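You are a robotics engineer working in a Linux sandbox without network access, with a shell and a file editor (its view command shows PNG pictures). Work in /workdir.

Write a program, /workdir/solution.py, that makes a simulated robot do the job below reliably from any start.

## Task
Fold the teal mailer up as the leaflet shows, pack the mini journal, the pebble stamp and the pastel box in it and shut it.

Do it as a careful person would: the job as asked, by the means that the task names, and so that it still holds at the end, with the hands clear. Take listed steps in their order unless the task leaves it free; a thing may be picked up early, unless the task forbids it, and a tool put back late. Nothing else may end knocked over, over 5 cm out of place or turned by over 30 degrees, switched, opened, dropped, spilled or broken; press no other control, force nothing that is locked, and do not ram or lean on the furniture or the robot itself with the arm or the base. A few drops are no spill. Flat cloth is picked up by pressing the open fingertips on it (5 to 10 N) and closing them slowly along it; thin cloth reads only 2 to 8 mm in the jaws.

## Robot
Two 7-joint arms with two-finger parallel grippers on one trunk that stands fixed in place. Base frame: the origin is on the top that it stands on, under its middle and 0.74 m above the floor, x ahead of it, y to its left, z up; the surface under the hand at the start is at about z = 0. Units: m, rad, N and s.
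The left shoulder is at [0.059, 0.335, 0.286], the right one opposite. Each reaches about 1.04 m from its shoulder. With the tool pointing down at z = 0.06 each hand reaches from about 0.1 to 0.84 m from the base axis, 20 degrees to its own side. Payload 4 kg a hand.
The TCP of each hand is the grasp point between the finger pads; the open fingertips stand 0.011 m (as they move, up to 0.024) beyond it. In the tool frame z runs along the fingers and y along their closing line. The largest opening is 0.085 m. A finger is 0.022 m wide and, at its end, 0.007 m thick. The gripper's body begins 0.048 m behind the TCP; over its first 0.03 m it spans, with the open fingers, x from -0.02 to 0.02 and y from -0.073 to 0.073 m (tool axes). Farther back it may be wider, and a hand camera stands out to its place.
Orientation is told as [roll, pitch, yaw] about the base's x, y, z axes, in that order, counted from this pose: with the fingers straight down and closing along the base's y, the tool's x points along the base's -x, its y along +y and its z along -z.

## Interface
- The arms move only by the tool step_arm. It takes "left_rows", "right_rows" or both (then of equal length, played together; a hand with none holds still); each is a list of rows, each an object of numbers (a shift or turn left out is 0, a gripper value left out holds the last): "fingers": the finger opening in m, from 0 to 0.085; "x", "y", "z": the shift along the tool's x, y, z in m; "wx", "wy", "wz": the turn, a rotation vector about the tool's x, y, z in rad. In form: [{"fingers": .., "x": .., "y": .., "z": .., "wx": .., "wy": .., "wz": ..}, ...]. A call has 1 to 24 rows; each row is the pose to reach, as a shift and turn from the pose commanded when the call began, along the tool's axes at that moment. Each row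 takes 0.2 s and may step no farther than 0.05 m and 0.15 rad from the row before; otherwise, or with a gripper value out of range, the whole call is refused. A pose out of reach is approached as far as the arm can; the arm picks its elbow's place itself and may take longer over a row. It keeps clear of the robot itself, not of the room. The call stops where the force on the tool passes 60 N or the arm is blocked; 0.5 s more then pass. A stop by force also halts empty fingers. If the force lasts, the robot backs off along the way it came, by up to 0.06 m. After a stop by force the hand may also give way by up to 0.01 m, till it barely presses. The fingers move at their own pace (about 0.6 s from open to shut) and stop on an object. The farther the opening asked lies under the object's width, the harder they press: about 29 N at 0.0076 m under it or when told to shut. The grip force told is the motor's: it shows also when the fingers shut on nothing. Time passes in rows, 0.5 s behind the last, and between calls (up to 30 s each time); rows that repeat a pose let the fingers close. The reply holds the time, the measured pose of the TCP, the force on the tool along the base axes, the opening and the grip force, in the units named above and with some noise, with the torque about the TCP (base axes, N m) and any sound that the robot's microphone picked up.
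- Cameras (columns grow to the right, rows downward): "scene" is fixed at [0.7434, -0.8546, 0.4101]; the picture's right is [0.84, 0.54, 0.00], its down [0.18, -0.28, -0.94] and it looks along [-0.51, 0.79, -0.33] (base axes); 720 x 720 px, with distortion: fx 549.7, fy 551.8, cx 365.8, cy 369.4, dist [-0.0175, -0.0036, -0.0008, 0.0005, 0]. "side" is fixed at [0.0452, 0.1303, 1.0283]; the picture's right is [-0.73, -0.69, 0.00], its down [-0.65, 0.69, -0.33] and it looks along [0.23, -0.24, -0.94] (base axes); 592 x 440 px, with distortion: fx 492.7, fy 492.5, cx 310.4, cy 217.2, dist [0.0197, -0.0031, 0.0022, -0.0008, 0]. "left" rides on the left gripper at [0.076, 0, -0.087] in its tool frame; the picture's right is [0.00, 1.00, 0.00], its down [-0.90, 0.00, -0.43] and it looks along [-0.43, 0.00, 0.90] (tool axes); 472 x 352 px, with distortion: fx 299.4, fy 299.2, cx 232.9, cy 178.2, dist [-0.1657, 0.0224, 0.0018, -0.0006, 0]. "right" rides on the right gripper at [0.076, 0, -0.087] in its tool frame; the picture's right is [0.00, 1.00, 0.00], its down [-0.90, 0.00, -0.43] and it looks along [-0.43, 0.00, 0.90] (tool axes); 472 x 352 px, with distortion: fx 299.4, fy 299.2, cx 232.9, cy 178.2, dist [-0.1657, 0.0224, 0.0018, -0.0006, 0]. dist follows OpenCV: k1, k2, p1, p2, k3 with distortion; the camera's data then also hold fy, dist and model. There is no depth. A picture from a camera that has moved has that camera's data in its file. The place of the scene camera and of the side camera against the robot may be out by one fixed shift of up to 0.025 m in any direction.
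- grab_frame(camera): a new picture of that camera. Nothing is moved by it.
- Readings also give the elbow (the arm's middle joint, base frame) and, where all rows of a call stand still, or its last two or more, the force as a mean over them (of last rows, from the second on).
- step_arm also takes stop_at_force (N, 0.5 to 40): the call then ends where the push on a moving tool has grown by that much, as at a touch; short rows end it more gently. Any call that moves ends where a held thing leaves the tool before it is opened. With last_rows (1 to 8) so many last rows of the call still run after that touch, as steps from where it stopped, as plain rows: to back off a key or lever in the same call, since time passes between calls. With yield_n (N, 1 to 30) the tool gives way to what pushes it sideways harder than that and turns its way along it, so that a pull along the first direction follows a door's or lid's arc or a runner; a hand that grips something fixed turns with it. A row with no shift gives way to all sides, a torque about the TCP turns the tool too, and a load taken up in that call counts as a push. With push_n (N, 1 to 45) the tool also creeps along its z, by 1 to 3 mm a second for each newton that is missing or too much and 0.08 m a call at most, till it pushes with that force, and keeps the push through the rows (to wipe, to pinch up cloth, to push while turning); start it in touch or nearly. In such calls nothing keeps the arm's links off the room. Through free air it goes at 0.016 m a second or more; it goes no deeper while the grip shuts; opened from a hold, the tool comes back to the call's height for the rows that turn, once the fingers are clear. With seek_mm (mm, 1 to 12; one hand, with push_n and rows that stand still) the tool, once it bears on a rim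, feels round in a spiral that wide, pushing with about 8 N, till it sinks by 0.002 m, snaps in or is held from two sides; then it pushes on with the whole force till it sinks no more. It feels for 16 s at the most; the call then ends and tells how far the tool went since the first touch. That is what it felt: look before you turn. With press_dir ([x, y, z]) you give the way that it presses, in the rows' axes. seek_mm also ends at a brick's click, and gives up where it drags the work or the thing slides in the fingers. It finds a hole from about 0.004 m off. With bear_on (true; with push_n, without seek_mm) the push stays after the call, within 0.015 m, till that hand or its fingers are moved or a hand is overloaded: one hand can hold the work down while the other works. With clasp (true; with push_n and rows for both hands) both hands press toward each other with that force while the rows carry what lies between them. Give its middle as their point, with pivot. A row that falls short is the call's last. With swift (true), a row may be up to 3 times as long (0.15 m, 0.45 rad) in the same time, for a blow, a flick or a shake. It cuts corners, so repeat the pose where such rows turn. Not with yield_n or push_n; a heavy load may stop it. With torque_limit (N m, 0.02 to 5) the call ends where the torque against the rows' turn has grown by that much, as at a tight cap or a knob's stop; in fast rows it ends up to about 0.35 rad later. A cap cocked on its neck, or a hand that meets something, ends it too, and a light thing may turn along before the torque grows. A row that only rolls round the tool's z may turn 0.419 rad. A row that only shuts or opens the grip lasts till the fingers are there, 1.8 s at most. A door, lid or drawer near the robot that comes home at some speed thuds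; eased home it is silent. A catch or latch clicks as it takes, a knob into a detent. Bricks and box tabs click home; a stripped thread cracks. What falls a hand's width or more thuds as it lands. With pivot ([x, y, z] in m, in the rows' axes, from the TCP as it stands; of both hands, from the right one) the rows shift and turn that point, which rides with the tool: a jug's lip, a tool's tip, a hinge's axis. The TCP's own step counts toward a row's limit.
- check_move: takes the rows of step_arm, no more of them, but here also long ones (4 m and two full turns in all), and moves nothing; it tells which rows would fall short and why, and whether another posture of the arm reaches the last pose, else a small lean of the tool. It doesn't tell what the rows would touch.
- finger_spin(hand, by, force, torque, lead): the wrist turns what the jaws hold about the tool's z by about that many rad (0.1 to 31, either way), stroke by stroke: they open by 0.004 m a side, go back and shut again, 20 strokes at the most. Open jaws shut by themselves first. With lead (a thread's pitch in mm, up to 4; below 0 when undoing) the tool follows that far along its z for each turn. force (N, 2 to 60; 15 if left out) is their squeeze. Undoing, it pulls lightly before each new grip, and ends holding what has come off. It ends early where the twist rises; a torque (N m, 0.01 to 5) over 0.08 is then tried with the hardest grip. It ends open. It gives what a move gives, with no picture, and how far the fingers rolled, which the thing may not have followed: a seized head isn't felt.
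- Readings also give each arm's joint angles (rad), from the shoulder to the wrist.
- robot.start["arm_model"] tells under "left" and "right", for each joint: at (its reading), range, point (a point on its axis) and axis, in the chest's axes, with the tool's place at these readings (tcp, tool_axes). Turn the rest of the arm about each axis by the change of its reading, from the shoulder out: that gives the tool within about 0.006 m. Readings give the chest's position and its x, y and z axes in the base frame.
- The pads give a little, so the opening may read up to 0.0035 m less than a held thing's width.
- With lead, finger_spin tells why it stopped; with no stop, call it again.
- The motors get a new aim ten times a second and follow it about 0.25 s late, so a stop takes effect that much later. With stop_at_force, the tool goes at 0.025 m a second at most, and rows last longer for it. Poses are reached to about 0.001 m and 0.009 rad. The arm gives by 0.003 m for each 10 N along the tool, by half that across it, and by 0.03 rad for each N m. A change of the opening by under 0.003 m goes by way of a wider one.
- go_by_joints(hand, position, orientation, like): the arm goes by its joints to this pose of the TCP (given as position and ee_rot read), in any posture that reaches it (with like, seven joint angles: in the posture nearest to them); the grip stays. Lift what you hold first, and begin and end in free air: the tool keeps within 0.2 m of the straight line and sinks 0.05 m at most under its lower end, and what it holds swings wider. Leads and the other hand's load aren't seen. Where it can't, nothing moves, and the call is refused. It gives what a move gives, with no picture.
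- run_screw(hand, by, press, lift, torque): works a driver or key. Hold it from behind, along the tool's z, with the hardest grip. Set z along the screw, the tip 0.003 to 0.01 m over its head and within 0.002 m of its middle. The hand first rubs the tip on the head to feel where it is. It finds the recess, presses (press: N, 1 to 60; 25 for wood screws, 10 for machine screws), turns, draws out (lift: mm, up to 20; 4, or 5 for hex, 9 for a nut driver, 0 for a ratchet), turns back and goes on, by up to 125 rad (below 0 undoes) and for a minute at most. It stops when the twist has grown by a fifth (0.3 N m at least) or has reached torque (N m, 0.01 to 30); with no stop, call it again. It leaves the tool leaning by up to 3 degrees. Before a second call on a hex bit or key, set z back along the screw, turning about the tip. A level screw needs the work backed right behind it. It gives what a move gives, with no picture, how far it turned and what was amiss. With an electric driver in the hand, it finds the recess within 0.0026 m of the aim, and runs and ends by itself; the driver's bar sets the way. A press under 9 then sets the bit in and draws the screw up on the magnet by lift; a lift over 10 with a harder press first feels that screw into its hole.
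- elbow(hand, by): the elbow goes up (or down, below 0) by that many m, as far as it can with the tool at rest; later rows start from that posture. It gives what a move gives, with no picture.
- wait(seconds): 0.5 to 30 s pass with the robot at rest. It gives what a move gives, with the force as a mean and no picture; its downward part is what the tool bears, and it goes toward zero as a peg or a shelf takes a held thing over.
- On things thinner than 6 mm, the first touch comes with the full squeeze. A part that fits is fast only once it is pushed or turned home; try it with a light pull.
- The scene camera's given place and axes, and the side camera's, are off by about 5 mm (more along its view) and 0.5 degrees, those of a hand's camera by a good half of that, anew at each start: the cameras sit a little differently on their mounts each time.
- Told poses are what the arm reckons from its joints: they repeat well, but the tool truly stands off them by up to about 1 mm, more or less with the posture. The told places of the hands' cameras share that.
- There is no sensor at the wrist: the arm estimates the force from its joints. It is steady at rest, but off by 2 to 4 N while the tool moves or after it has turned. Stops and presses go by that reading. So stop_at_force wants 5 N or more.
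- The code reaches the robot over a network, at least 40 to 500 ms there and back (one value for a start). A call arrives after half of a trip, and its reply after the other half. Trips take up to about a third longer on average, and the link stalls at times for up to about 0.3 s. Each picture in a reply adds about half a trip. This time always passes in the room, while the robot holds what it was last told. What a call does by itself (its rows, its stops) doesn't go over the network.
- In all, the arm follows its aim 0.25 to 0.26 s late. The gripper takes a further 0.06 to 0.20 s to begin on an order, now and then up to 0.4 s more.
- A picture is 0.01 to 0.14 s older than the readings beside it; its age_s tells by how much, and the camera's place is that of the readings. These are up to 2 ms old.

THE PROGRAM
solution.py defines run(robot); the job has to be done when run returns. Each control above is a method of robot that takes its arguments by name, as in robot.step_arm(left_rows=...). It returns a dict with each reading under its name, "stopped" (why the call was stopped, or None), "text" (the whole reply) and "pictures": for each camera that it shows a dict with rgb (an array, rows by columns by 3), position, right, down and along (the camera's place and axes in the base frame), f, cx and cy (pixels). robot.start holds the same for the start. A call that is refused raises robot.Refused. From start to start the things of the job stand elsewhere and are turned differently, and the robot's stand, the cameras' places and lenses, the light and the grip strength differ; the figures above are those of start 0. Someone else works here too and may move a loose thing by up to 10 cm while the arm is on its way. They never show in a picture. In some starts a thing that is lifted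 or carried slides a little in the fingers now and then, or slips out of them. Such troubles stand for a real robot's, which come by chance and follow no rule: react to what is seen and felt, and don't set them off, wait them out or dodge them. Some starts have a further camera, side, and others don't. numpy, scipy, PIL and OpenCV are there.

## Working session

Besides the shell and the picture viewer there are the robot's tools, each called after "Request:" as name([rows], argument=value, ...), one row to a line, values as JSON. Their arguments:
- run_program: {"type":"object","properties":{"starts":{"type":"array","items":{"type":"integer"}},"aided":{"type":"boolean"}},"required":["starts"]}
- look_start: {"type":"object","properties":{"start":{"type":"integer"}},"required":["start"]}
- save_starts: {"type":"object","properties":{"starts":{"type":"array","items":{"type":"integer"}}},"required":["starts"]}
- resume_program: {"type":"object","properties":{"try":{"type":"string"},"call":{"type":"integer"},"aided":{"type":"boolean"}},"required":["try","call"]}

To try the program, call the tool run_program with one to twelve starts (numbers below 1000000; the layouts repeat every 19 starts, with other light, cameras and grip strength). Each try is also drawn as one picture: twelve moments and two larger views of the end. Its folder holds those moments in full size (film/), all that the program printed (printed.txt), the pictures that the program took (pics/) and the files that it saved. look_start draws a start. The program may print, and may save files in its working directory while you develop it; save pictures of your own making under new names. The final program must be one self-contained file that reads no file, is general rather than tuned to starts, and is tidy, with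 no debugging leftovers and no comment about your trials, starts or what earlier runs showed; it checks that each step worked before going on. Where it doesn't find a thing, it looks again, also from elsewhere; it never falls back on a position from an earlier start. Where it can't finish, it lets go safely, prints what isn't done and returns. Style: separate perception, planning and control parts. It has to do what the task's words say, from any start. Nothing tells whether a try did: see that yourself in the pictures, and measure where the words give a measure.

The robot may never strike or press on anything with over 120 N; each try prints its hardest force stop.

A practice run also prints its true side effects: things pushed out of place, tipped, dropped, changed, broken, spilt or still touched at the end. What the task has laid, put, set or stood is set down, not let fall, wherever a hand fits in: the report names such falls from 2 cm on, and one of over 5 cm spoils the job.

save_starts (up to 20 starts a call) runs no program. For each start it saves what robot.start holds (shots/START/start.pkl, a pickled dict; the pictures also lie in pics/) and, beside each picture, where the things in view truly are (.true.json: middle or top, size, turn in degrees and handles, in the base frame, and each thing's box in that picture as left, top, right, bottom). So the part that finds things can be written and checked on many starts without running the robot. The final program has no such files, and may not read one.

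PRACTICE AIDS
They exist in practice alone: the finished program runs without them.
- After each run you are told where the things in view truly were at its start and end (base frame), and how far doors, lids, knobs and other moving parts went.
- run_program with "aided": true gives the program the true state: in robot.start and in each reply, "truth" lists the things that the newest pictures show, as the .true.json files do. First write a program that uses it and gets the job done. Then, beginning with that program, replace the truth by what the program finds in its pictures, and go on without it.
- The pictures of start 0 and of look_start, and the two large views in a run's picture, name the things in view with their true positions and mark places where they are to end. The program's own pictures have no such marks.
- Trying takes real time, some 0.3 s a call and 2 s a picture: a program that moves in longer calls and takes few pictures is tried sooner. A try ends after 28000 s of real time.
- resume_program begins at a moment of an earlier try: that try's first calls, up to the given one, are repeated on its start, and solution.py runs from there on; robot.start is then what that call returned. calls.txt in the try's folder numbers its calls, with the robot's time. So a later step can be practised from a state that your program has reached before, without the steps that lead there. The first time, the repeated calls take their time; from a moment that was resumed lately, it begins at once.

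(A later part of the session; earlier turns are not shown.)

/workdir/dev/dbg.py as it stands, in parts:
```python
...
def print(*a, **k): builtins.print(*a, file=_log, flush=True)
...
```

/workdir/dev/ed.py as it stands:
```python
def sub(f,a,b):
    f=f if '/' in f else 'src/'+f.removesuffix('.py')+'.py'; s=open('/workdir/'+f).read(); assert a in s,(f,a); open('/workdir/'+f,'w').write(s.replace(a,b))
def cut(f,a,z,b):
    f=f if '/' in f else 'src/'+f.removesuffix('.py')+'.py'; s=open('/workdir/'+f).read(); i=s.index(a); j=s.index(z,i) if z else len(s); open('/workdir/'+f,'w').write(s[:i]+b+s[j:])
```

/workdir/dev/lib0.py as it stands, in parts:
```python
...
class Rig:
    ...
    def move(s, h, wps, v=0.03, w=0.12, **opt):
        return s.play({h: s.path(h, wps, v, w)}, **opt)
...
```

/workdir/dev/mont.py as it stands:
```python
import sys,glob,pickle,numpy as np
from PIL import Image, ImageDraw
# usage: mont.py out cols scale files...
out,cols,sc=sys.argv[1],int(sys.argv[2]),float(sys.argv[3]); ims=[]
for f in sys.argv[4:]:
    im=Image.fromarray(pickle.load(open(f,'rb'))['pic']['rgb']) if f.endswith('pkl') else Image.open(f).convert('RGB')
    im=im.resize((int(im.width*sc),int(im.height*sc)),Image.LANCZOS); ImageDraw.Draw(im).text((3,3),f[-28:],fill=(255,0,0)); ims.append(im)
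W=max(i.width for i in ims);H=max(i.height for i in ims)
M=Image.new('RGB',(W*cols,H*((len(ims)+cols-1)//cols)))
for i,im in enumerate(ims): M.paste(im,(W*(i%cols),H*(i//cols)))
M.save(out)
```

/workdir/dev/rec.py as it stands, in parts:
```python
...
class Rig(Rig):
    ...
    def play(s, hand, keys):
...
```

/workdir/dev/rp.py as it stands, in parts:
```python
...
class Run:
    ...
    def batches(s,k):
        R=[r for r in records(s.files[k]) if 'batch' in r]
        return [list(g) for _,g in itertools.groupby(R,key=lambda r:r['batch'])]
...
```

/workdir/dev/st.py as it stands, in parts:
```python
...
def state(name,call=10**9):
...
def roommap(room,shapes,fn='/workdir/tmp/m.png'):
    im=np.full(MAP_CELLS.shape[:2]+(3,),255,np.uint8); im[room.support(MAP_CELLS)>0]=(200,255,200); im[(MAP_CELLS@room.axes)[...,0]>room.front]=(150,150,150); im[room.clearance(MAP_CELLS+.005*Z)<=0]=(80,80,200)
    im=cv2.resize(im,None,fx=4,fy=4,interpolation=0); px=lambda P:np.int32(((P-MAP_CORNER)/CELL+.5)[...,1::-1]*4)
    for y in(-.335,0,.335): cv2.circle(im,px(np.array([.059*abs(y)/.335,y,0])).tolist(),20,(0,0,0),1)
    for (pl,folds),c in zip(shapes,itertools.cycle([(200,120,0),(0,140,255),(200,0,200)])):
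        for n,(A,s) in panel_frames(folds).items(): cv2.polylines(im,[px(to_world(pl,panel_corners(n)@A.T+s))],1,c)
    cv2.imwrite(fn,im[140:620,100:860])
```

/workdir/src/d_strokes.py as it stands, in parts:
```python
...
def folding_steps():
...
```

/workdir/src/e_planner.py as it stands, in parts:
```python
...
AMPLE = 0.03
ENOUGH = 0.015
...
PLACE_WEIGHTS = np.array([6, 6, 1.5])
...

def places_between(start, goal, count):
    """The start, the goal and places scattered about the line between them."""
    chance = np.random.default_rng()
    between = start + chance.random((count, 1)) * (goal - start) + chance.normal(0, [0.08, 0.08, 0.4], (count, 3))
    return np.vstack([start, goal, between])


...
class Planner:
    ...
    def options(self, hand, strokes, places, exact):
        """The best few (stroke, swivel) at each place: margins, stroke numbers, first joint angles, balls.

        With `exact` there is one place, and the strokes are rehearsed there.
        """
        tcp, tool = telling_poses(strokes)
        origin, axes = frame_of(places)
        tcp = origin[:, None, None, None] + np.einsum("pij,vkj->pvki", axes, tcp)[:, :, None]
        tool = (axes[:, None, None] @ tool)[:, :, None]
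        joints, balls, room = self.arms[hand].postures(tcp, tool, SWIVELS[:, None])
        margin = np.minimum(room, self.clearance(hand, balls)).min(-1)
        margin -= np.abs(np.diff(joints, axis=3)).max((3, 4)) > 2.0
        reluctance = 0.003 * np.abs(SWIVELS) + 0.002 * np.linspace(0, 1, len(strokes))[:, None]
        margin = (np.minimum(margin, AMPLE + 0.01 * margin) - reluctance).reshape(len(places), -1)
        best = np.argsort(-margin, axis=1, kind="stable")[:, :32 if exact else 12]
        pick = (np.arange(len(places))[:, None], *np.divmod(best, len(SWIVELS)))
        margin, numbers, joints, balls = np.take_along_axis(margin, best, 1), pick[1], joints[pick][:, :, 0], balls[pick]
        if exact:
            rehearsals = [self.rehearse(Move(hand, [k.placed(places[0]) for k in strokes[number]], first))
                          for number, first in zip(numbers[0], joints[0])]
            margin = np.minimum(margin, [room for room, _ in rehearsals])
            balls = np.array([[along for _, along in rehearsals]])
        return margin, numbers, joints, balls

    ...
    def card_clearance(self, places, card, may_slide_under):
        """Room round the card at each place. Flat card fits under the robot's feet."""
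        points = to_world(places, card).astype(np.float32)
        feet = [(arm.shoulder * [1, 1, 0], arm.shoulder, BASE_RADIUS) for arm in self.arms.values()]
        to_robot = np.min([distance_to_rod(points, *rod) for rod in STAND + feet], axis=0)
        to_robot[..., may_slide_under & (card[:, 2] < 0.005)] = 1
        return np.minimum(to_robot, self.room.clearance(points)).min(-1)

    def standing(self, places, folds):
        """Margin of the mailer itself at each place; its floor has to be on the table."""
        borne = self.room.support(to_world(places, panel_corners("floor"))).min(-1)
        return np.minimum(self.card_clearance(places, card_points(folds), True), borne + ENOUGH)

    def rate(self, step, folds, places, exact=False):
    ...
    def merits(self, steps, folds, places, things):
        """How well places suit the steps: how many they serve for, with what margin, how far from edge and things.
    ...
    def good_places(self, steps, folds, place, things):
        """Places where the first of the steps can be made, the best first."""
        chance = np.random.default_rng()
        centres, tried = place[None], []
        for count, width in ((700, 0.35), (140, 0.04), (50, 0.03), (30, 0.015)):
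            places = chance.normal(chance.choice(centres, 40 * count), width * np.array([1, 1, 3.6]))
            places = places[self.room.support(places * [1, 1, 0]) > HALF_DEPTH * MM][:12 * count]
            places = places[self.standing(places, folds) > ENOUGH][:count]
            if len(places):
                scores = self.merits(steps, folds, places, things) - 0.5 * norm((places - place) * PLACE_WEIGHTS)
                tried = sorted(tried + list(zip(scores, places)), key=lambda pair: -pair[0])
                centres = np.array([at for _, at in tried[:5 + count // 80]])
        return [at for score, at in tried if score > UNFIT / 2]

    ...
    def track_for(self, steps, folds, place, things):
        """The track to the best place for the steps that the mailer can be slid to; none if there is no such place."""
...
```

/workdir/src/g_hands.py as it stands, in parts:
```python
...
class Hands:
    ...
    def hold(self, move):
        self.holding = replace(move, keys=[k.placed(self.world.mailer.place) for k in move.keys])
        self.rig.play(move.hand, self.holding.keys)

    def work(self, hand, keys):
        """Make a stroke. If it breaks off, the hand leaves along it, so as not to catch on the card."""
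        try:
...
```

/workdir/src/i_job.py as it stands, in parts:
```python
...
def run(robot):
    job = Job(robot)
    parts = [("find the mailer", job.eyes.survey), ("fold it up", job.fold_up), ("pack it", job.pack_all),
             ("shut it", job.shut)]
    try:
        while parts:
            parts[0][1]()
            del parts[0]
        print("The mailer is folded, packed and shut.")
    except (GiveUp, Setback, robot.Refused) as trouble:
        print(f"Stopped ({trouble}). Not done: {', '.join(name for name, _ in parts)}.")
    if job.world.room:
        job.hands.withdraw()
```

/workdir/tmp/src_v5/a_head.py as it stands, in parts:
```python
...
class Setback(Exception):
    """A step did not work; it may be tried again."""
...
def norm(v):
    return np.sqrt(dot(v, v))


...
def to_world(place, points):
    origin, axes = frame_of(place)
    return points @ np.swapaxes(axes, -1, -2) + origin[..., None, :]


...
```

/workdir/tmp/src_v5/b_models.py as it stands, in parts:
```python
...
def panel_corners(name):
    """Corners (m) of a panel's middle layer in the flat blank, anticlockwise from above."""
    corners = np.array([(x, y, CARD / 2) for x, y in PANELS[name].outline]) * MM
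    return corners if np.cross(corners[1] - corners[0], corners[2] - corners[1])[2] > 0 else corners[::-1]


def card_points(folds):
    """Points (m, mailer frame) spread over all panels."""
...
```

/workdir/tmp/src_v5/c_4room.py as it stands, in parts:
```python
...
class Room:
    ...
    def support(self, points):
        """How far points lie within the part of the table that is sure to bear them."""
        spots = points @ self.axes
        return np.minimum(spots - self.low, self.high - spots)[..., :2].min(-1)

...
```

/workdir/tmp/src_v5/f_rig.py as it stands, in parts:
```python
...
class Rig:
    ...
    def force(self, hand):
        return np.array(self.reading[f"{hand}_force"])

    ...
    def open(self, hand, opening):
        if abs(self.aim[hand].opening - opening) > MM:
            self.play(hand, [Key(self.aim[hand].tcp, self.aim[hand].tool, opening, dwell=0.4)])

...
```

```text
truly, at the start (base frame, m): teal mailer middle [0.345, -0.194, 0.002], turned 85.0 degrees; mini journal middle [0.374, 0.113, 0.015], turned -161.0 degrees; teal mailer inside top [0.341, -0.193, 0.003], turned 85.0 degrees; pebble stamp middle [0.345, 0.215, 0.016], turned -170.0 degrees; pastel box middle [0.323, 0.311, 0.015], turned -162.0 degrees; teal mailer front wall middle [0.432, -0.201, 0.002], turned to 0.0 degrees (shut 90.0, open 0.0); narrow walnut board middle [0.349, 0.206, 0.003], turned -165.0 degrees; teal mailer right front ear middle [0.441, -0.081, 0.002], turned to -0.0 degrees (shut 90.0, open 0.0); teal mailer right outer wall middle [0.356, -0.064, 0.002], turned to -0.0 degrees (shut 90.0, open 0.0); teal mailer left front ear middle [0.421, -0.32, 0.002], turned to -0.0 degrees (shut 90.0, open 0.0); teal mailer right wall top middle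 [0.359, -0.029, 0.002], turned to 0.0 degrees (shut 90.0, open 0.0); teal mailer back wall middle [0.257, -0.187, 0.002], turned to -0.0 degrees (shut 90.0, open 0.0); teal mailer left outer wall middle [0.334, -0.323, 0.002], turned to -0.0 degrees (shut 90.0, open 0.0); teal mailer right back ear middle [0.268, -0.067, 0.002], turned to 0.0 degrees (shut 90.0, open 0.0); teal mailer right inner wall middle [0.361, 0.005, 0.002], turned to 0.0 degrees (shut 90.0, open 0.0); teal mailer left wall top middle [0.331, -0.358, 0.002], turned to 0.0 degrees (shut 90.0, open 0.0)
truly, at the end (base frame, m): teal mailer middle [0.397, -0.238, 0.002], turned 82.0 degrees; teal mailer left wall top middle [0.384, -0.332, 0.064], turned to 92.1 degrees (shut 90.0, open 0.0); teal mailer lid middle [0.397, -0.238, 0.062], turned to 91.2 degrees (shut 90.0, open 0.0); teal mailer left lid wing middle [0.384, -0.323, 0.039], turned to 93.1 degrees (shut 90.0, open 0.0); teal mailer left inner wall middle [0.384, -0.328, 0.033], turned to 87.3 degrees (shut 90.0, open 0.0); teal mailer left outer wall middle [0.383, -0.336, 0.033], turned to 89.6 degrees (shut 90.0, open 0.0); teal mailer front wall middle [0.454, -0.246, 0.033], turned to 89.0 degrees (shut 90.0, open 0.0); teal mailer tuck flap middle [0.451, -0.246, 0.032], turned to 88.4 degrees (shut 90.0, open 0.0); teal mailer back wall middle [0.342, -0.23, 0.033], turned to 91.2 degrees (shut 90.0, open 0.0); teal mailer right wall top middle [0.411, -0.144, 0.064], turned to 93.2 degrees (shut 90.0, open 0.0); teal mailer right lid wing middle [0.409, -0.153, 0.039], turned to 93.3 degrees (shut 90.0, open 0.0); teal mailer right inner wall middle [0.411, -0.148, 0.033], turned to 86.1 degrees (shut 90.0, open 0.0);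 teal mailer right outer wall middle [0.412, -0.141, 0.033], turned to 89.6 degrees (shut 90.0, open 0.0); narrow walnut board middle [0.349, 0.206, 0.003], turned -165.0 degrees
truly, parts that move: teal mailer front wall turns from 90 (shut) to 0 (open) degrees: 0 at the start, 0 to 160.8 on the way, 89 at the end; teal mailer right front ear turns from 90 (shut) to 0 (open) degrees: -0 at the start, -72.4 to 155.7 on the way, 89.5 at the end; teal mailer right outer wall turns from 90 (shut) to 0 (open) degrees: -0 at the start, -0.2 to 90.5 on the way, 89.6 at the end; teal mailer left front ear turns from 90 (shut) to 0 (open) degrees: -0 at the start, -72.4 to 153 on the way, 89.5 at the end; teal mailer right wall top turns from 90 (shut) to 0 (open) degrees: 0 at the start, -1.9 to 100.6 on the way, 93.2 at the end; teal mailer back wall turns from 90 (shut) to 0 (open) degrees: -0 at the start, -0 to 160.2 on the way, 91.2 at the end; teal mailer left outer wall turns from 90 (shut) to 0 (open) degrees: -0 at the start, -0.1 to 90.5 on the way, 89.6 at the end; teal mailer right back ear turns from 90 (shut) to 0 (open) degrees: 0 at the start, -75.7 to 154.4 on the way, 89.5 at the end

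start 1158: the program ran to its end; ended at 2276 s after 1066 calls; force stops 0; side effects: none; picture: runs/036_start1158/film.png
truly, at the start (base frame, m): teal mailer middle [0.254, -0.146, 0.002], turned 119.0 degrees; mini journal middle [0.113, 0.161, 0.015], turned 76.0 degrees; teal mailer inside top [0.25, -0.148, 0.003], turned 119.0 degrees; pebble stamp middle [0.214, 0.13, 0.016], turned 67.0 degrees; pastel box middle [0.306, 0.096, 0.015], turned 75.0 degrees; teal mailer left front ear middle [0.388, -0.209, 0.002], turned to -0.0 degrees (shut 90.0, open 0.0); teal mailer left inner wall middle [0.351, -0.32, 0.002], turned to 0.0 degrees (shut 90.0, open 0.0); teal mailer left wall top middle [0.334, -0.29, 0.002], turned to 0.0 degrees (shut 90.0, open 0.0); teal mailer left outer wall middle [0.317, -0.26, 0.002], turned to -0.0 degrees (shut 90.0, open 0.0); teal mailer front wall middle [0.331, -0.104, 0.002], turned to 0.0 degrees (shut 90.0, open 0.0); narrow walnut board middle [0.204, 0.131, 0.003], turned 72.0 degrees; teal mailer right front ear middle [0.271, 0.001, 0.002], turned to -0.0 degrees (shut 90.0, open 0.0); teal mailer left back ear middle [0.237, -0.293, 0.002], turned to 0.0 degrees (shut 90.0, open 0.0); teal mailer back wall middle [0.177, -0.189, 0.002], turned to -0.0 degrees (shut 90.0, open 0.0); teal mailer right inner wall middle [0.157, 0.028, 0.002], turned to 0.0 degrees (shut 90.0, open 0.0); teal mailer right wall top middle [0.174, -0.002, 0.002], turned to 0.0 degrees (shut 90.0, open 0.0)
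truly, at the end (base frame, m): teal mailer middle [0.284, -0.115, 0.002], turned -93.0 degrees; teal mailer right wall top middle [0.28, -0.21, 0.064], turned to 92.6 degrees (shut 90.0, open 0.0); teal mailer right lid wing middle [0.285, -0.202, 0.039], turned to 91.5 degrees (shut 90.0, open 0.0); teal mailer right outer wall middle [0.28, -0.213, 0.033], turned to 89.6 degrees (shut 90.0, open 0.0); teal mailer right inner wall middle [0.28, -0.206, 0.033], turned to 86.7 degrees (shut 90.0, open 0.0); teal mailer lid middle [0.288, -0.115, 0.062], turned to 94.3 degrees (shut 90.0, open 0.0); teal mailer back wall middle [0.342, -0.118, 0.033], turned to 88.1 degrees (shut 90.0, open 0.0); teal mailer front wall middle [0.228, -0.112, 0.033], turned to 90.3 degrees (shut 90.0, open 0.0); teal mailer left wall top middle [0.289, -0.02, 0.064], turned to 92.1 degrees (shut 90.0, open 0.0)
truly, parts that move: teal mailer left front ear turns from 90 (shut) to 0 (open) degrees: -0 at the start, -73.8 to 156.5 on the way, 89.5 at the end; teal mailer left inner wall turns from 90 (shut) to 0 (open) degrees: 0 at the start, -0.6 to 109.9 on the way, 87.2 at the end; teal mailer left wall top turns from 90 (shut) to 0 (open) degrees: 0 at the start, 0 to 98.7 on the way, 92.1 at the end; teal mailer left outer wall turns from 90 (shut) to 0 (open) degrees: -0 at the start, -0.1 to 90.4 on the way, 89.6 at the end; teal mailer front wall turns from 90 (shut) to 0 (open) degrees: 0 at the start, 0 to 161.2 on the way, 90.3 at the end; teal mailer right front ear turns from 90 (shut) to 0 (open) degrees: -0 at the start, -73.8 to 155.7 on the way, 89.5 at the end; teal mailer left back ear turns from 90 (shut) to 0 (open) degrees: 0 at the start, -75.2 to 150.1 on the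 way, 89.5 at the end; teal mailer back wall turns from 90 (shut) to 0 (open) degrees: -0 at the start, -0.1 to 160.1 on the way, 88.1 at the end

start 1171: the program ran to its end; ended at 1998 s after 957 calls; force stops 0; side effects: none; picture: runs/036_start1171/film.png
truly, at the start (base frame, m): teal mailer middle [0.383, 0.375, 0.002], turned 61.0 degrees; mini journal middle [0.372, 0.629, 0.015], turned -116.0 degrees; teal mailer inside top [0.38, 0.377, 0.003], turned 61.0 degrees; pebble stamp middle [0.279, 0.68, 0.016], turned -125.0 degrees; pastel box middle [0.197, 0.733, 0.015], turned -117.0 degrees; teal mailer left front ear middle [0.401, 0.229, 0.002], turned to -0.0 degrees (shut 90.0, open 0.0); teal mailer left inner wall middle [0.287, 0.201, 0.002], turned to 0.0 degrees (shut 90.0, open 0.0); teal mailer left wall top middle [0.304, 0.231, 0.002], turned to 0.0 degrees (shut 90.0, open 0.0); teal mailer left outer wall middle [0.32, 0.261, 0.002], turned to -0.0 degrees (shut 90.0, open 0.0); teal mailer front wall middle [0.46, 0.333, 0.002], turned to 0.0 degrees (shut 90.0, open 0.0); teal mailer tuck flap middle [0.158, 0.499, 0.002], turned to -0.0 degrees (shut 90.0, open 0.0); narrow walnut board middle [0.289, 0.677, 0.003], turned -120.0 degrees; teal mailer left back ear middle [0.249, 0.312, 0.002], turned to 0.0 degrees (shut 90.0, open 0.0); teal mailer right lid wing middle [0.283, 0.556, 0.002], turned to 0.0 degrees (shut 90.0, open 0.0); teal mailer lid middle [0.23, 0.459, 0.002], turned to -0.0 degrees (shut 90.0, open 0.0); leaflet middle [-0.118, 0.368, 0.133], turned 92.0 degrees
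truly, at the end (base frame, m): teal mailer middle [0.367, 0.259, 0.002], turned 99.0 degrees; teal mailer right wall top middle [0.352, 0.353, 0.064], turned to 92.8 degrees (shut 90.0, open 0.0); teal mailer lid middle [0.367, 0.259, 0.062], turned to 91.2 degrees (shut 90.0, open 0.0); teal mailer right lid wing middle [0.353, 0.343, 0.039], turned to 95.2 degrees (shut 90.0, open 0.0); teal mailer right inner wall middle [0.353, 0.349, 0.033], turned to 86.6 degrees (shut 90.0, open 0.0); teal mailer right outer wall middle [0.352, 0.356, 0.033], turned to 89.6 degrees (shut 90.0, open 0.0); teal mailer front wall middle [0.425, 0.268, 0.033], turned to 86.8 degrees (shut 90.0, open 0.0); teal mailer tuck flap middle [0.42, 0.267, 0.032], turned to 88.3 degrees (shut 90.0, open 0.0); teal mailer left wall top middle [0.382, 0.165, 0.064], turned to 92.0 degrees (shut 90.0, open 0.0); teal mailer back wall middle [0.312, 0.25, 0.033], turned to 91.2 degrees (shut 90.0, open 0.0); teal mailer left front ear middle [0.414, 0.17, 0.033], turned to 89.5 degrees (shut 90.0, open 0.0); teal mailer left outer wall middle [0.382, 0.161, 0.033], turned to 89.6 degrees (shut 90.0, open 0.0); yellow t-shirt middle [0.226, -0.58, 0.035], its own corners (two of the hem, then the upper outer ends) [[0.307, -0.585, 0.002], [0.231, -0.603, 0.001], [0.209, -0.482, 0.001], [0.287, -0.653, 0.003]], the middle of its top edge [0.134, -0.527, 0.002], 17% lying open
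truly, parts that move: teal mailer left front ear turns from 90 (shut) to 0 (open) degrees: -0 at the start, -68.6 to 153.7 on the way, 89.5 at the end; teal mailer left inner wall turns from 90 (shut) to 0 (open) degrees: 0 at the start, -0.2 to 108.7 on the way, 87.3 at the end; teal mailer left wall top turns from 90 (shut) to 0 (open) degrees: 0 at the start, -3 to 99.2 on the way, 92 at the end; teal mailer left outer wall turns from 90 (shut) to 0 (open) degrees: -0 at the start, -0.2 to 90.5 on the way, 89.6 at the end; teal mailer front wall turns from 90 (shut) to 0 (open) degrees: 0 at the start, 0 to 159.6 on the way, 86.8 at the end; teal mailer tuck flap turns from 90 (shut) to 0 (open) degrees: -0 at the start, -10.2 to 105.6 on the way, 88.3 at the end; teal mailer left back ear turns from 90 (shut) to 0 (open) degrees: 0 at the start, -74.5 to 149.8 on the way, 89.5 at the end; teal mailer right lid wing turns from 90 (shut) to 0 (open) degrees: 0 at the start, -0.2 to 160.2 on the way, 95.2 at the end

start 1191: the program ran to its end; ended at 1599 s after 927 calls; force stops 0; side effects: none; picture: runs/036_start1191/film.png
truly, at the start (base frame, m): teal mailer middle [0.272, -0.194, 0.002], turned 63.0 degrees; mini journal middle [0.021, 0.157, 0.015], turned 108.0 degrees; teal mailer inside top [0.269, -0.192, 0.003], turned 63.0 degrees; pebble stamp middle [0.124, 0.185, 0.016], turned 99.0 degrees; pastel box middle [0.22, 0.206, 0.015], turned 107.0 degrees; teal mailer right front ear middle [0.404, -0.126, 0.002], turned to -0.0 degrees (shut 90.0, open 0.0); teal mailer front wall middle [0.351, -0.233, 0.002], turned to 0.0 degrees (shut 90.0, open 0.0); teal mailer right outer wall middle [0.331, -0.078, 0.002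], turned to -0.0 degrees (shut 90.0, open 0.0); teal mailer left front ear middle [0.295, -0.34, 0.002], turned to -0.0 degrees (shut 90.0, open 0.0); teal mailer right wall top middle [0.347, -0.047, 0.002], turned to 0.0 degrees (shut 90.0, open 0.0); teal mailer right inner wall middle [0.362, -0.016, 0.002], turned to 0.0 degrees (shut 90.0, open 0.0); teal mailer left outer wall middle [0.214, -0.31, 0.002], turned to -0.0 degrees (shut 90.0, open 0.0); teal mailer right back ear middle [0.249, -0.048, 0.002], turned to 0.0 degrees (shut 90.0, open 0.0); teal mailer back wall middle [0.194, -0.154, 0.002], turned to -0.0 degrees (shut 90.0, open 0.0); teal mailer left wall top middle [0.198, -0.341, 0.002], turned to 0.0 degrees (shut 90.0, open 0.0); teal mailer left inner wall middle [0.182, -0.371, 0.002], turned to 0.0 degrees (shut 90.0, open 0.0)
truly, at the end (base frame, m): teal mailer middle [0.355, -0.278, 0.002], turned 77.0 degrees; teal mailer lid middle [0.355, -0.277, 0.062], turned to 91.2 degrees (shut 90.0, open 0.0); teal mailer left wall top middle [0.334, -0.37, 0.064], turned to 92.1 degrees (shut 90.0, open 0.0); teal mailer front wall middle [0.41, -0.29, 0.033], turned to 89.1 degrees (shut 90.0, open 0.0); teal mailer tuck flap middle [0.407, -0.289, 0.032], turned to 88.4 degrees (shut 90.0, open 0.0); teal mailer right wall top middle [0.376, -0.185, 0.064], turned to 92.5 degrees (shut 90.0, open 0.0); teal mailer left inner wall middle [0.335, -0.367, 0.033], turned to 87.3 degrees (shut 90.0, open 0.0); teal mailer left outer wall middle [0.333, -0.374, 0.033], turned to 89.6 degrees (shut 90.0, open 0.0); teal mailer right lid wing middle [0.373, -0.193, 0.039], turned to 92.3 degrees (shut 90.0, open 0.0); teal mailer back wall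 middle [0.3, -0.265, 0.033], turned to 91.2 degrees (shut 90.0, open 0.0); teal mailer right inner wall middle [0.375, -0.188, 0.033], turned to 86.9 degrees (shut 90.0, open 0.0); teal mailer right outer wall middle [0.376, -0.181, 0.033], turned to 89.6 degrees (shut 90.0, open 0.0)
truly, parts that move: teal mailer right front ear turns from 90 (shut) to 0 (open) degrees: -0 at the start, -73.9 to 155.9 on the way, 89.5 at the end; teal mailer front wall turns from 90 (shut) to 0 (open) degrees: 0 at the start, 0 to 161.2 on the way, 89.1 at the end; teal mailer right outer wall turns from 90 (shut) to 0 (open) degrees: -0 at the start, -0.2 to 90.5 on the way, 89.6 at the end; teal mailer left front ear turns from 90 (shut) to 0 (open) degrees: -0 at the start, -73.9 to 153.7 on the way, 89.5 at the end; teal mailer right wall top turns from 90 (shut) to 0 (open) degrees: 0 at the start, -0.3 to 99.5 on the way, 92.5 at the end; teal mailer right inner wall turns from 90 (shut) to 0 (open) degrees: 0 at the start, -0.3 to 110.5 on the way, 86.9 at the end; teal mailer left outer wall turns from 90 (shut) to 0 (open) degrees: -0 at the start, -0.2 to 90.4 on the way, 89.6 at the end; teal mailer right back ear turns from 90 (shut) to 0 (open) degrees: 0 at the start, -75.9 to 152.7 on the way, 89.5 at the end

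start 1203: the program ran to its end; ended at 1948 s after 975 calls; force stops 0; side effects: none; picture: runs/036_start1203/film.png
truly, at the start (base frame, m): teal mailer middle [0.212, -0.277, 0.002], turned -27.0 degrees; mini journal middle [0.529, -0.32, 0.015], turned -8.0 degrees; teal mailer inside top [0.214, -0.273, 0.003], turned -27.0 degrees; pebble stamp middle [0.508, -0.424, 0.016], turned -17.0 degrees; pastel box middle [0.484, -0.519, 0.015], turned -9.0 degrees; leaflet middle [0.461, 0.083, 0.133], turned -46.0 degrees; teal mailer tuck flap middle [0.33, -0.048, 0.002], turned to -0.0 degrees (shut 90.0, open 0.0); teal mailer lid middle [0.292, -0.122, 0.002], turned to -0.0 degrees (shut 90.0, open 0.0); teal mailer right lid wing middle [0.391, -0.172, 0.002], turned to 0.0 degrees (shut 90.0, open 0.0); teal mailer left lid wing middle [0.195, -0.071, 0.002], turned to 0.0 degrees (shut 90.0, open 0.0); teal mailer back wall middle [0.253, -0.199, 0.002], turned to -0.0 degrees (shut 90.0, open 0.0); teal mailer right back ear middle [0.359, -0.255, 0.002], turned to 0.0 degrees (shut 90.0, open 0.0); teal mailer left back ear middle [0.146, -0.145, 0.002], turned to 0.0 degrees (shut 90.0, open 0.0); narrow walnut board middle [0.509, -0.414, 0.003], turned -12.0 degrees; teal mailer right inner wall middle [0.389, -0.368, 0.002], turned to 0.0 degrees (shut 90.0, open 0.0); teal mailer right outer wall middle [0.328, -0.337, 0.002], turned to -0.0 degrees (shut 90.0, open 0.0)
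truly, at the end (base frame, m): teal mailer middle [0.368, -0.268, 0.002], turned 82.0 degrees; teal mailer left wall top middle [0.356, -0.363, 0.064], turned to 91.6 degrees (shut 90.0, open 0.0); leaflet middle [0.461, 0.083, 0.133], turned -46.0 degrees; teal mailer lid middle [0.368, -0.268, 0.062], turned to 91.2 degrees (shut 90.0, open 0.0); teal mailer left lid wing middle [0.356, -0.353, 0.039], turned to 92.8 degrees (shut 90.0, open 0.0); teal mailer left front ear middle [0.388, -0.367, 0.032], turned to 89.5 degrees (shut 90.0, open 0.0); teal mailer front wall middle [0.425, -0.276, 0.033], turned to 88.3 degrees (shut 90.0, open 0.0); teal mailer left inner wall middle [0.356, -0.359, 0.033], turned to 87.7 degrees (shut 90.0, open 0.0); teal mailer tuck flap middle [0.421, -0.275, 0.032], turned to 88.4 degrees (shut 90.0, open 0.0); teal mailer left outer wall middle [0.355, -0.366, 0.033], turned to 89.6 degrees (shut 90.0, open 0.0); teal mailer right wall top middle [0.38, -0.174, 0.064], turned to 92.0 degrees (shut 90.0, open 0.0); teal mailer back wall middle [0.313, -0.261, 0.033], turned to 91.2 degrees (shut 90.0, open 0.0); teal mailer right lid wing middle [0.378, -0.183, 0.039], turned to 92.1 degrees (shut 90.0, open 0.0); teal mailer right inner wall middle [0.38, -0.178, 0.033], turned to 87.4 degrees (shut 90.0, open 0.0); teal mailer right outer wall middle [0.381, -0.171, 0.033], turned to 89.6 degrees (shut 90.0, open 0.0); narrow walnut board middle [0.509, -0.414, 0.003], turned -12.0 degrees
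truly, parts that move: teal mailer tuck flap turns from 90 (shut) to 0 (open) degrees: -0 at the start, -10.3 to 104.5 on the way, 88.4 at the end; teal mailer lid turns from 90 (shut) to 0 (open) degrees: -0 at the start, -70.1 to 91.2 on the way, 91.2 at the end; teal mailer right lid wing turns from 90 (shut) to 0 (open) degrees: 0 at the start, 0 to 155.8 on the way, 92.1 at the end; teal mailer left lid wing turns from 90 (shut) to 0 (open) degrees: 0 at the start, -0.4 to 157 on the way, 92.8 at the end; teal mailer back wall turns from 90 (shut) to 0 (open) degrees: -0 at the start, -0.1 to 160.1 on the way, 91.2 at the end; teal mailer right back ear turns from 90 (shut) to 0 (open) degrees: 0 at the start, -75.1 to 152.7 on the way, 89.5 at the end; teal mailer left back ear turns from 90 (shut) to 0 (open) degrees: 0 at the start, -75.1 to 153.5 on the way, 89.5 at the end; teal mailer right inner wall turns from 90 (shut) to 0 (open) degrees: 0 at the start, -0.2 to 109 on the way, 87.4 at the end

start 1219: the program ran to its end; ended at 1935 s after 957 calls; force stops 0; side effects: none; picture: runs/036_start1219/film.png
truly, at the start (base frame, m): teal mailer middle [0.339, 0.326, 0.002], turned 92.0 degrees; mini journal middle [0.165, 0.582, 0.015], turned 159.0 degrees; teal mailer inside top [0.335, 0.326, 0.003], turned 92.0 degrees; pebble stamp middle [0.208, 0.679, 0.016], turned 150.0 degrees; pastel box middle [0.252, 0.767, 0.015], turned 158.0 degrees; teal mailer left inner wall middle [0.346, 0.127, 0.002], turned to 0.0 degrees (shut 90.0, open 0.0); narrow walnut board middle [0.205, 0.669, 0.003], turned 155.0 degrees; teal mailer left wall top middle [0.345, 0.162, 0.002], turned to 0.0 degrees (shut 90.0, open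 0.0); teal mailer left outer wall middle [0.343, 0.197, 0.002], turned to -0.0 degrees (shut 90.0, open 0.0); teal mailer left front ear middle [0.43, 0.21, 0.002], turned to -0.0 degrees (shut 90.0, open 0.0); teal mailer left back ear middle [0.256, 0.204, 0.002], turned to 0.0 degrees (shut 90.0, open 0.0); teal mailer right lid wing middle [0.16, 0.431, 0.002], turned to 0.0 degrees (shut 90.0, open 0.0); teal mailer left lid wing middle [0.168, 0.21, 0.002], turned to 0.0 degrees (shut 90.0, open 0.0)
truly, at the end (base frame, m): teal mailer middle [0.333, 0.262, 0.002], turned -109.0 degrees; teal mailer left wall top middle [0.363, 0.352, 0.064], turned to 93.4 degrees (shut 90.0, open 0.0); teal mailer lid middle [0.333, 0.261, 0.062], turned to 91.2 degrees (shut 90.0, open 0.0); teal mailer left lid wing middle [0.361, 0.342, 0.039], turned to 94.1 degrees (shut 90.0, open 0.0); teal mailer left inner wall middle [0.362, 0.348, 0.033], turned to 86.0 degrees (shut 90.0, open 0.0); teal mailer left outer wall middle [0.364, 0.355, 0.033], turned to 89.6 degrees (shut 90.0, open 0.0); teal mailer back wall middle [0.386, 0.244, 0.033], turned to 91.2 degrees (shut 90.0, open 0.0); teal mailer right wall top middle [0.302, 0.171, 0.064], turned to 91.1 degrees (shut 90.0, open 0.0); teal mailer tuck flap middle [0.282, 0.279, 0.032], turned to 88.4 degrees (shut 90.0, open 0.0); teal mailer front wall middle [0.279, 0.28, 0.033], turned to 88.9 degrees (shut 90.0, open 0.0); teal mailer right lid wing middle [0.306, 0.18, 0.039], turned to 92.9 degrees (shut 90.0, open 0.0); teal mailer right inner wall middle [0.303, 0.175, 0.033], turned to 88.3 degrees (shut 90.0, open 0.0); teal mailer right outer wall middle [0.301, 0.168, 0.033], turned to 89.6 degrees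 (shut 90.0, open 0.0)
truly, parts that move: teal mailer left inner wall turns from 90 (shut) to 0 (open) degrees: 0 at the start, 0 to 102.2 on the way, 86 at the end; teal mailer left wall top turns from 90 (shut) to 0 (open) degrees: 0 at the start, -1.6 to 99.2 on the way, 93.4 at the end; teal mailer left outer wall turns from 90 (shut) to 0 (open) degrees: -0 at the start, -0 to 90.4 on the way, 89.6 at the end; teal mailer left front ear turns from 90 (shut) to 0 (open) degrees: -0 at the start, -75.8 to 154.9 on the way, 89.5 at the end; teal mailer left back ear turns from 90 (shut) to 0 (open) degrees: 0 at the start, -77.9 to 153.3 on the way, 89.5 at the end; teal mailer right lid wing turns from 90 (shut) to 0 (open) degrees: 0 at the start, 0 to 156.5 on the way, 92.9 at the end; teal mailer left lid wing turns from 90 (shut) to 0 (open) degrees: 0 at the start, 0 to 158.5 on the way, 94.1 at the end; teal mailer right inner wall turns from 90 (shut) to 0 (open) degrees: 0 at the start, 0 to 109.4 on the way, 88.3 at the end
```

```bash
cd /workdir; tail -5 runs/036_start1049/log.txt runs/036_start1049/printed.txt runs/036_start1074/log.txt runs/036_start1074/printed.txt | cut -c1-300; python3 dev/lg2.py runs/036_start1008 | sed 's/<[^>]*>//g' | cut -c1-500 | tail -n +3; free -m; cat /sys/fs/cgroup/memory.max
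```

```text
#prise front wall c90 m25r lever31 BOX 144 -129 -6.7 H35/15 .in[8 0 2] w0 .lift[6 -1 3] w0 front=52 BOX 142 -131 -5.8 VT52 
#prise tuck flap c122 m9l lever4  H37/10 .in[-10 -1 2] w0 .lift[-8 0 4] w0 tuck=52 VT53 
#raise back wall c144 m-31l SLIDE from [0.141 -0.129 -0.103] BOX 265 368 -60.8 SLID to [0.266 0.371 -1.065] t429 m17l  H35/24  BOX 266 370 -60.7  back=45 tuck=19 BOX 265 373 -60.0 VT45 
#crease back wall c194 m18l  H36/24  BOX 266 375 -60.1 P37/13 -2  back=91 lbe=-44 lid=-35 tuck=18 VT91 
#crease front wall c225 m29r  rbe=-44 H5/2  row=-26 low=-5 BOX 269 375 -59.3 tilt10 P24/15 -0  row=-16 back=86 BOX 246 405 -73.5 tilt6 L L low=-0 tilt6 tilt6 VF54 Attempt 1 failed: couldn't crease the front wall 
#crease front wall c265 m30r  tilt6 H4/2  row=-36 BOX 251 403 -70.2 tilt14 P1/1 -1  rfe=-4 lfe=2 row=-21 back=82 lid=-37 BOX 238 454 -78.5 tilt12 L  BOX 241 454 -77.1 tilt2 L L  tilt2  tilt2 VF59 Attempt 2 failed: couldn't crease the front wall 
#crease front wall c313 m19r  tilt2 H3/0  row=-26 low=-3 BOX 242 454 -76.3 tilt8 heard: thud, thud P2/1 -0  tilt79 L  tilt79 L  tilt79 L  tilt79 L Attempt 3 failed: the mailer doesn't show as it should 
#crease front wall c370 m20r  tilt79  tilt79 L  tilt79 L  tilt79 L  tilt79 L Attempt 4 failed: the mailer doesn't show as it should 
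#crease front wall c413 m20r  tilt79  tilt79 L  tilt79 L  tilt79 L  tilt79 L Attempt 5 failed: the mailer doesn't show as it should Stopped (too many failed attempts). Not done: fold it up, pack it, shut it. 
#end c460 tilt79 min 261 103 z6 yaw-25 tilt0; pas 438 2 z6 yaw-26 tilt0; peb 354 54 z6 yaw-34 tilt0
               total        used        free      shared  buff/cache   available
Mem:            3984         376        3295          13         566        3608
Swap:              0           0           0tail: option used in invalid context -- 5
cat: /sys/fs/cgroup/memory.max: No such file or directory
```

```bash
cd /workdir && for n in 1049 1074; do tail -n 3 runs/036_start$n/log.txt | cut -c1-300;  tail -n 4 runs/036_start$n/printed.txt| cut -c1-300; done; cat > tmp/v.py <<'E'
exec(open('/workdir/dev/st.py').read())
P,r=state('036_start1008',230); print(r['place'],P.room.low,P.room.high,P.room.front)
roommap(P.room,[(r['place'],{})]); R=Run('036_start1008'); b=R.batches(5)[1]
for r in b[:2]: cv2.imwrite('/workdir/tmp/%s.png'%r['camera'],cv2.imdecode(r['jpg'],1)[...,::-1])
E
python3 tmp/v.py; python3 dev/mont.py tmp/a.png 3 0.7 tmp/m.png tmp/scene.png tmp/side.png
```

```text
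   margin -14 right
   lever129
   SLIDE from [ 0.21  -0.261 -2.164]
   margin -6 right
   lever16
   SLIDE from [ 0.246 -0.413 -2.54 ]
[ 0.266  0.374 -1.05 ] [-0.417 -0.26  -0.04 ] [0.333 0.559 0.044] 0.35776482670966214
```

View /workdir/tmp/a.png

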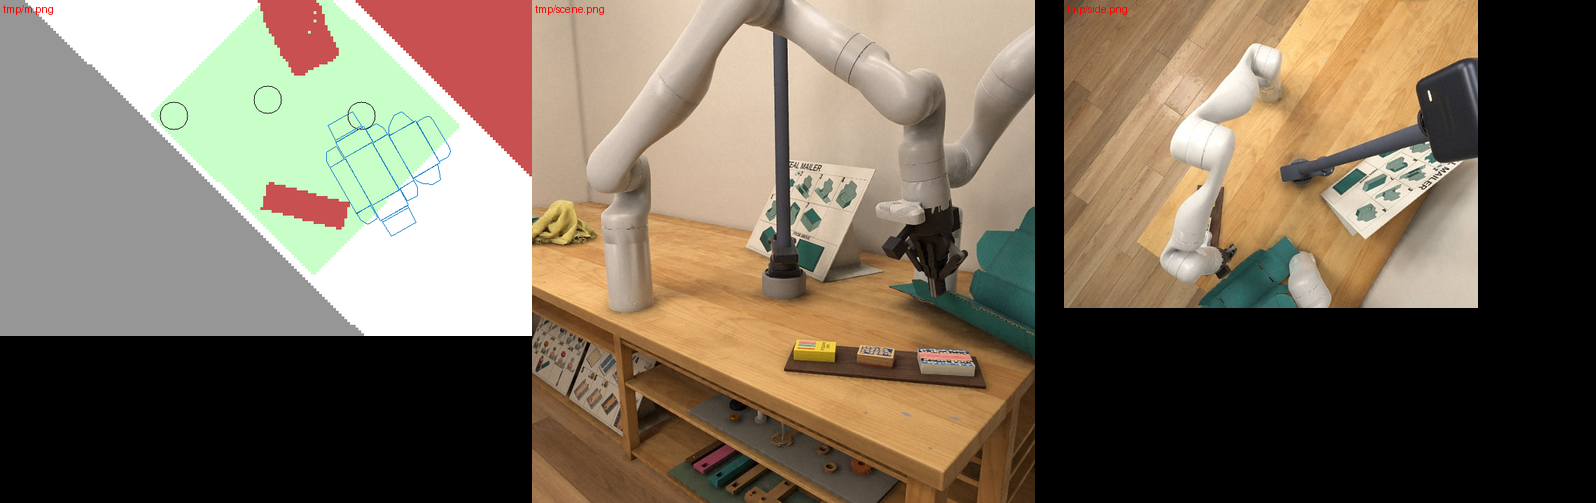

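```bash
cd /workdir && export OMP_NUM_THREADS=1 OPENBLAS_NUM_THREADS=1; cat > tmp/v.py <<'E'
exec(open('/workdir/dev/st.py').read()); import tracemalloc
P,r=state('036_start1049'); steps=folding_steps(); del steps[1]; tracemalloc.start(); t=time.time()
tr=P.track_for(steps,r['expected']|{'tuck flap':52},r['place'],np.zeros((1,3))); print(tr[-1],time.time()-t,tracemalloc.get_traced_memory()[1]/1e6)
E
python3 tmp/v.py; cat > tmp/e.py <<'E'
exec(open('/workdir/dev/ed.py').read())
sub('e_planner','def places_between(','''def in_batches(function, places, size):
    """A function of many places, worked out for a few at a time to spare memory."""
    return np.concatenate([[], *(function(places[first:first + size]) for first in range(0, len(places), size))])


def places_between(''')
sub('e_planner','''        borne = self.room.support(to_world(places, panel_corners("floor"))).min(-1)
        return np.minimum(self.card_clearance(places, card_points(folds), True), borne + ENOUGH)
''','''        card, borne = card_points(folds), self.room.support(to_world(places, panel_corners("floor"))).min(-1)
        return np.minimum(in_batches(lambda some: self.card_clearance(some, card, True), places, 200), borne + ENOUGH)
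''')
sub('e_planner','''                scores = self.merits(steps, folds, places, things) - 0.5 * norm((places - place) * PLACE_WEIGHTS)
''','''                scores = in_batches(lambda some: self.merits(steps, folds, some, things), places, 70)
                scores -= 0.5 * norm((places - place) * PLACE_WEIGHTS)
''')
sub('e_planner','''        margin -= np.abs(np.diff(joints, axis=3)).max((3, 4)) > 2.0
''','''        margin -= np.abs(np.diff(joints, axis=3)).max((3, 4)) > 2.0
        if strokes[0][-1].push:
            margin = np.minimum(margin, self.room.support(tcp[..., -1, :]) + AMPLE)
''')
sub('e_planner','''        With `exact` there is one place, and the strokes are rehearsed there.
''','''        A stroke that ends pressing down needs the table under it.
        With `exact` there is one place, and the strokes are rehearsed there.
''')
sub('g_hands','''        self.rig.play(move.hand, self.holding.keys)
''','''        self.rig.play(move.hand, self.holding.keys)
        if norm(self.rig.force(move.hand)) < move.keys[-1].push / 3:
            raise Setback("the card gives way under the holding hand")
''')
E
python3 tmp/e.py; python3 tmp/v.py; for n in 1028 1097 1117 1138 1158 1171 1191 1203 1219; do python3 dev/lg2.py runs/036_start$n | sed 's/<[^>]*>//g; s/f:[a-z]* [0-9.]* \[[^]]*\]//g; s/SLIDE from \[[^]]*\]//g; s/  */ /g' | grep -E "==|#clear|Attempt|VF|MISM|BAD|#shut|failed" | sed 's/The mailer is folded, packed and shut.//' | cut -c1-260; done
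```

```text
[ 0.305 -0.258 -3.04 ] 18.135916709899902 646.74601
[ 0.289 -0.243 -1.656] 20.21803569793701 64.817736
== runs/036_start1028
#clear mini journal c888 L over1.8 L min 2 50 z3 yaw-0; pas -1 -56 z3 yaw-0; peb -9 -5 z3 yaw1 
#clear pastel box c908 L over0.7 m29l H36/13 L min 2 50 z3 yaw-0; pas -1 -55 z3 yaw-0; peb -8 -4 z3 yaw1 
#shut lid c951 m28r H33/14 lid=92 tuck=88 BOX 365 -215 48.3 VT89  
== runs/036_start1097
#clear mini journal c808 L over2.0 m30r H24/14 L min -14 39 z3 yaw1; pas -3 -57 z3; peb -9 -7 z3 
#clear pastel box c847 L over0.7 L min -14 39 z3 yaw1; pas -3 -57 z3; peb -9 -7 z3 
#shut lid c861 m29r H26/14 back=91 lid=91 tuck=88 BOX 477 159 -44.0 VT94  
== runs/036_start1117
#clear mini journal c857 L over-1.2 L min -1 48 z3 yaw-0; pas -4 -57 z3 yaw-0; peb -3 -9 z3 yaw-0 
#clear pastel box c871 L over0.7 m29l H33/16 rbe=91 L min -1 47 z3 yaw-0; pas -4 -55 z3 yaw-0; peb -3 -10 z3 yaw-0 
#shut lid c910 m29r rbe=90 H33/14 front=85 back=91 lid=91 tuck=88 VT88  
== runs/036_start1138
#prise front wall c79 m28r lever10 BOX 345 -194 -4.6 H37/24 .in w0 stopped in row 7 (left hand): FORCE 60 N H36/25 Attempt 1 failed: stopped in row 7 (left hand): FORCE 60 N 
#prise front wall c105 L L VF0 m28r lever10 H36/25 BOX 345 -196 -5.0 .in[11 -1 2] w0 .lift[8 -2 4] w0 front=50 VT51 
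#clear mini journal c848 L over1.4 m29r H32/16 rfe=91 rbe=91 rbe=90 BOX 396 -238 -8.7 L min -10 44 z3 yaw1; pas -3 -61 z3 yaw1; peb -10 -8 z3 yaw1 
#clear pastel box c889 L over6.0 L m30r H33/16 L min -9 43 z3; pas -5 -59 z3; peb -11 -9 z3 
#shut lid c932 m27l H37/14 back=91 lid=91 tuck=88 VT88  
== runs/036_start1158
#prise front wall c86 m28r lever10 BOX 254 -146 29.2 H36/18 .in[7 -1 2] w0 .lift[1 0 1] w0 BOX 253 -148 28.9 L L VF0 Attempt 1 failed: couldn't prise the front wall 
#prise front wall c124 m28r lever10 H35/18 .in[7 -1 2] w0 .lift w0 BOX 251 -150 28.9 L L VF0 Attempt 2 failed: couldn't prise the front wall 
#prise front wall c160 m28r lever10 H35/16 .in[6 -2 2] w0 .lift w0 BOX 250 -153 28.8 L L VF1 Attempt 3 failed: couldn't prise the front wall 
#clear mini journal c982 L over0.3 L min -3 49 z3; pas -5 -55 z3 yaw-1; peb -6 -7 z3 yaw-1 
#clear pastel box c996 L over-0.4 m21r H32/15 L min -3 49 z3 yaw-0; pas -5 -55 z3 yaw-0; peb -5 -8 z3 yaw-0 
#shut lid c1033 m14r H37/15 lbe=91 back=88 lid=94 tuck=85 VT91  
== runs/036_start1171
#prise front wall c78 m28r lever10 BOX 383 375 -28.7 H41/15 .in[11 1 3] w0 .lift[0 1 2] w0 front=2 L L VF2 Attempt 1 failed: couldn't prise the front wall 
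#clear mini journal c877 L over-3.3 L min -7 46 z3 yaw-0; pas -2 -60 z3 yaw-0; peb -10 -12 z3 yaw-0 
#clear pastel box c891 L over2.9 m29r H35/12 L min -6 46 z3 yaw-0; pas -2 -58 z3 yaw-0; peb -10 -13 z3 yaw-0 
#shut lid c926 m30r H36/13 front=87 tuck=88 lid=91 back=91 VT86  
== runs/036_start1191
#clear mini journal c832 L over-0.9 L min -7 48 z3; pas -3 -61 z3 yaw-1; peb -9 -10 z3 yaw-1 
#clear pastel box c852 L over4.0 m25r H27/16 rfe=91 L min -7 47 z3 yaw-0; pas -3 -60 z3 yaw-0; peb -9 -11 z3 yaw-0 
#shut lid c894 m18r rfe=90 H26/17 BOX 354 -277 -12.9 back=91 lid=91 tuck=88 VT87  
== runs/036_start1203
#clear mini journal c887 L over1.8 L min -3 51 z3 yaw1; pas 0 -54 z3 yaw1; peb -2 -5 z3 yaw1 
#clear pastel box c907 L over-2.6 m29r H25/15 L min -3 51 z3; pas -1 -53 z3; peb -3 -4 z3 
#shut lid c946 m28l H37/14 tuck=88 lid=91 back=91 front=88 VT85  
== runs/036_start1219
#pack mini journal c673 L f:journal 0.60 None L m20l m21l . w41 stopped in row 19 (left hand): the held thing left the tool Attempt 1 failed: stopped in row 19 (left hand): the held thing left the tool 
#clear mini journal c875 L over4.8 m29r H36/14 tilt1 L min -0 43 z3 yaw1; pas -1 -57 z3 yaw-0; peb -4 -6 z3 yaw-0 
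#clear pastel box c909 L over2.0 L min -0 43 z3 yaw1; pas -1 -57 z3 yaw-0; peb -4 -6 z3 yaw-0 
#shut lid c929 m29r H36/14 tilt1 back=91 lid=91 tuck=88 VT89  
```

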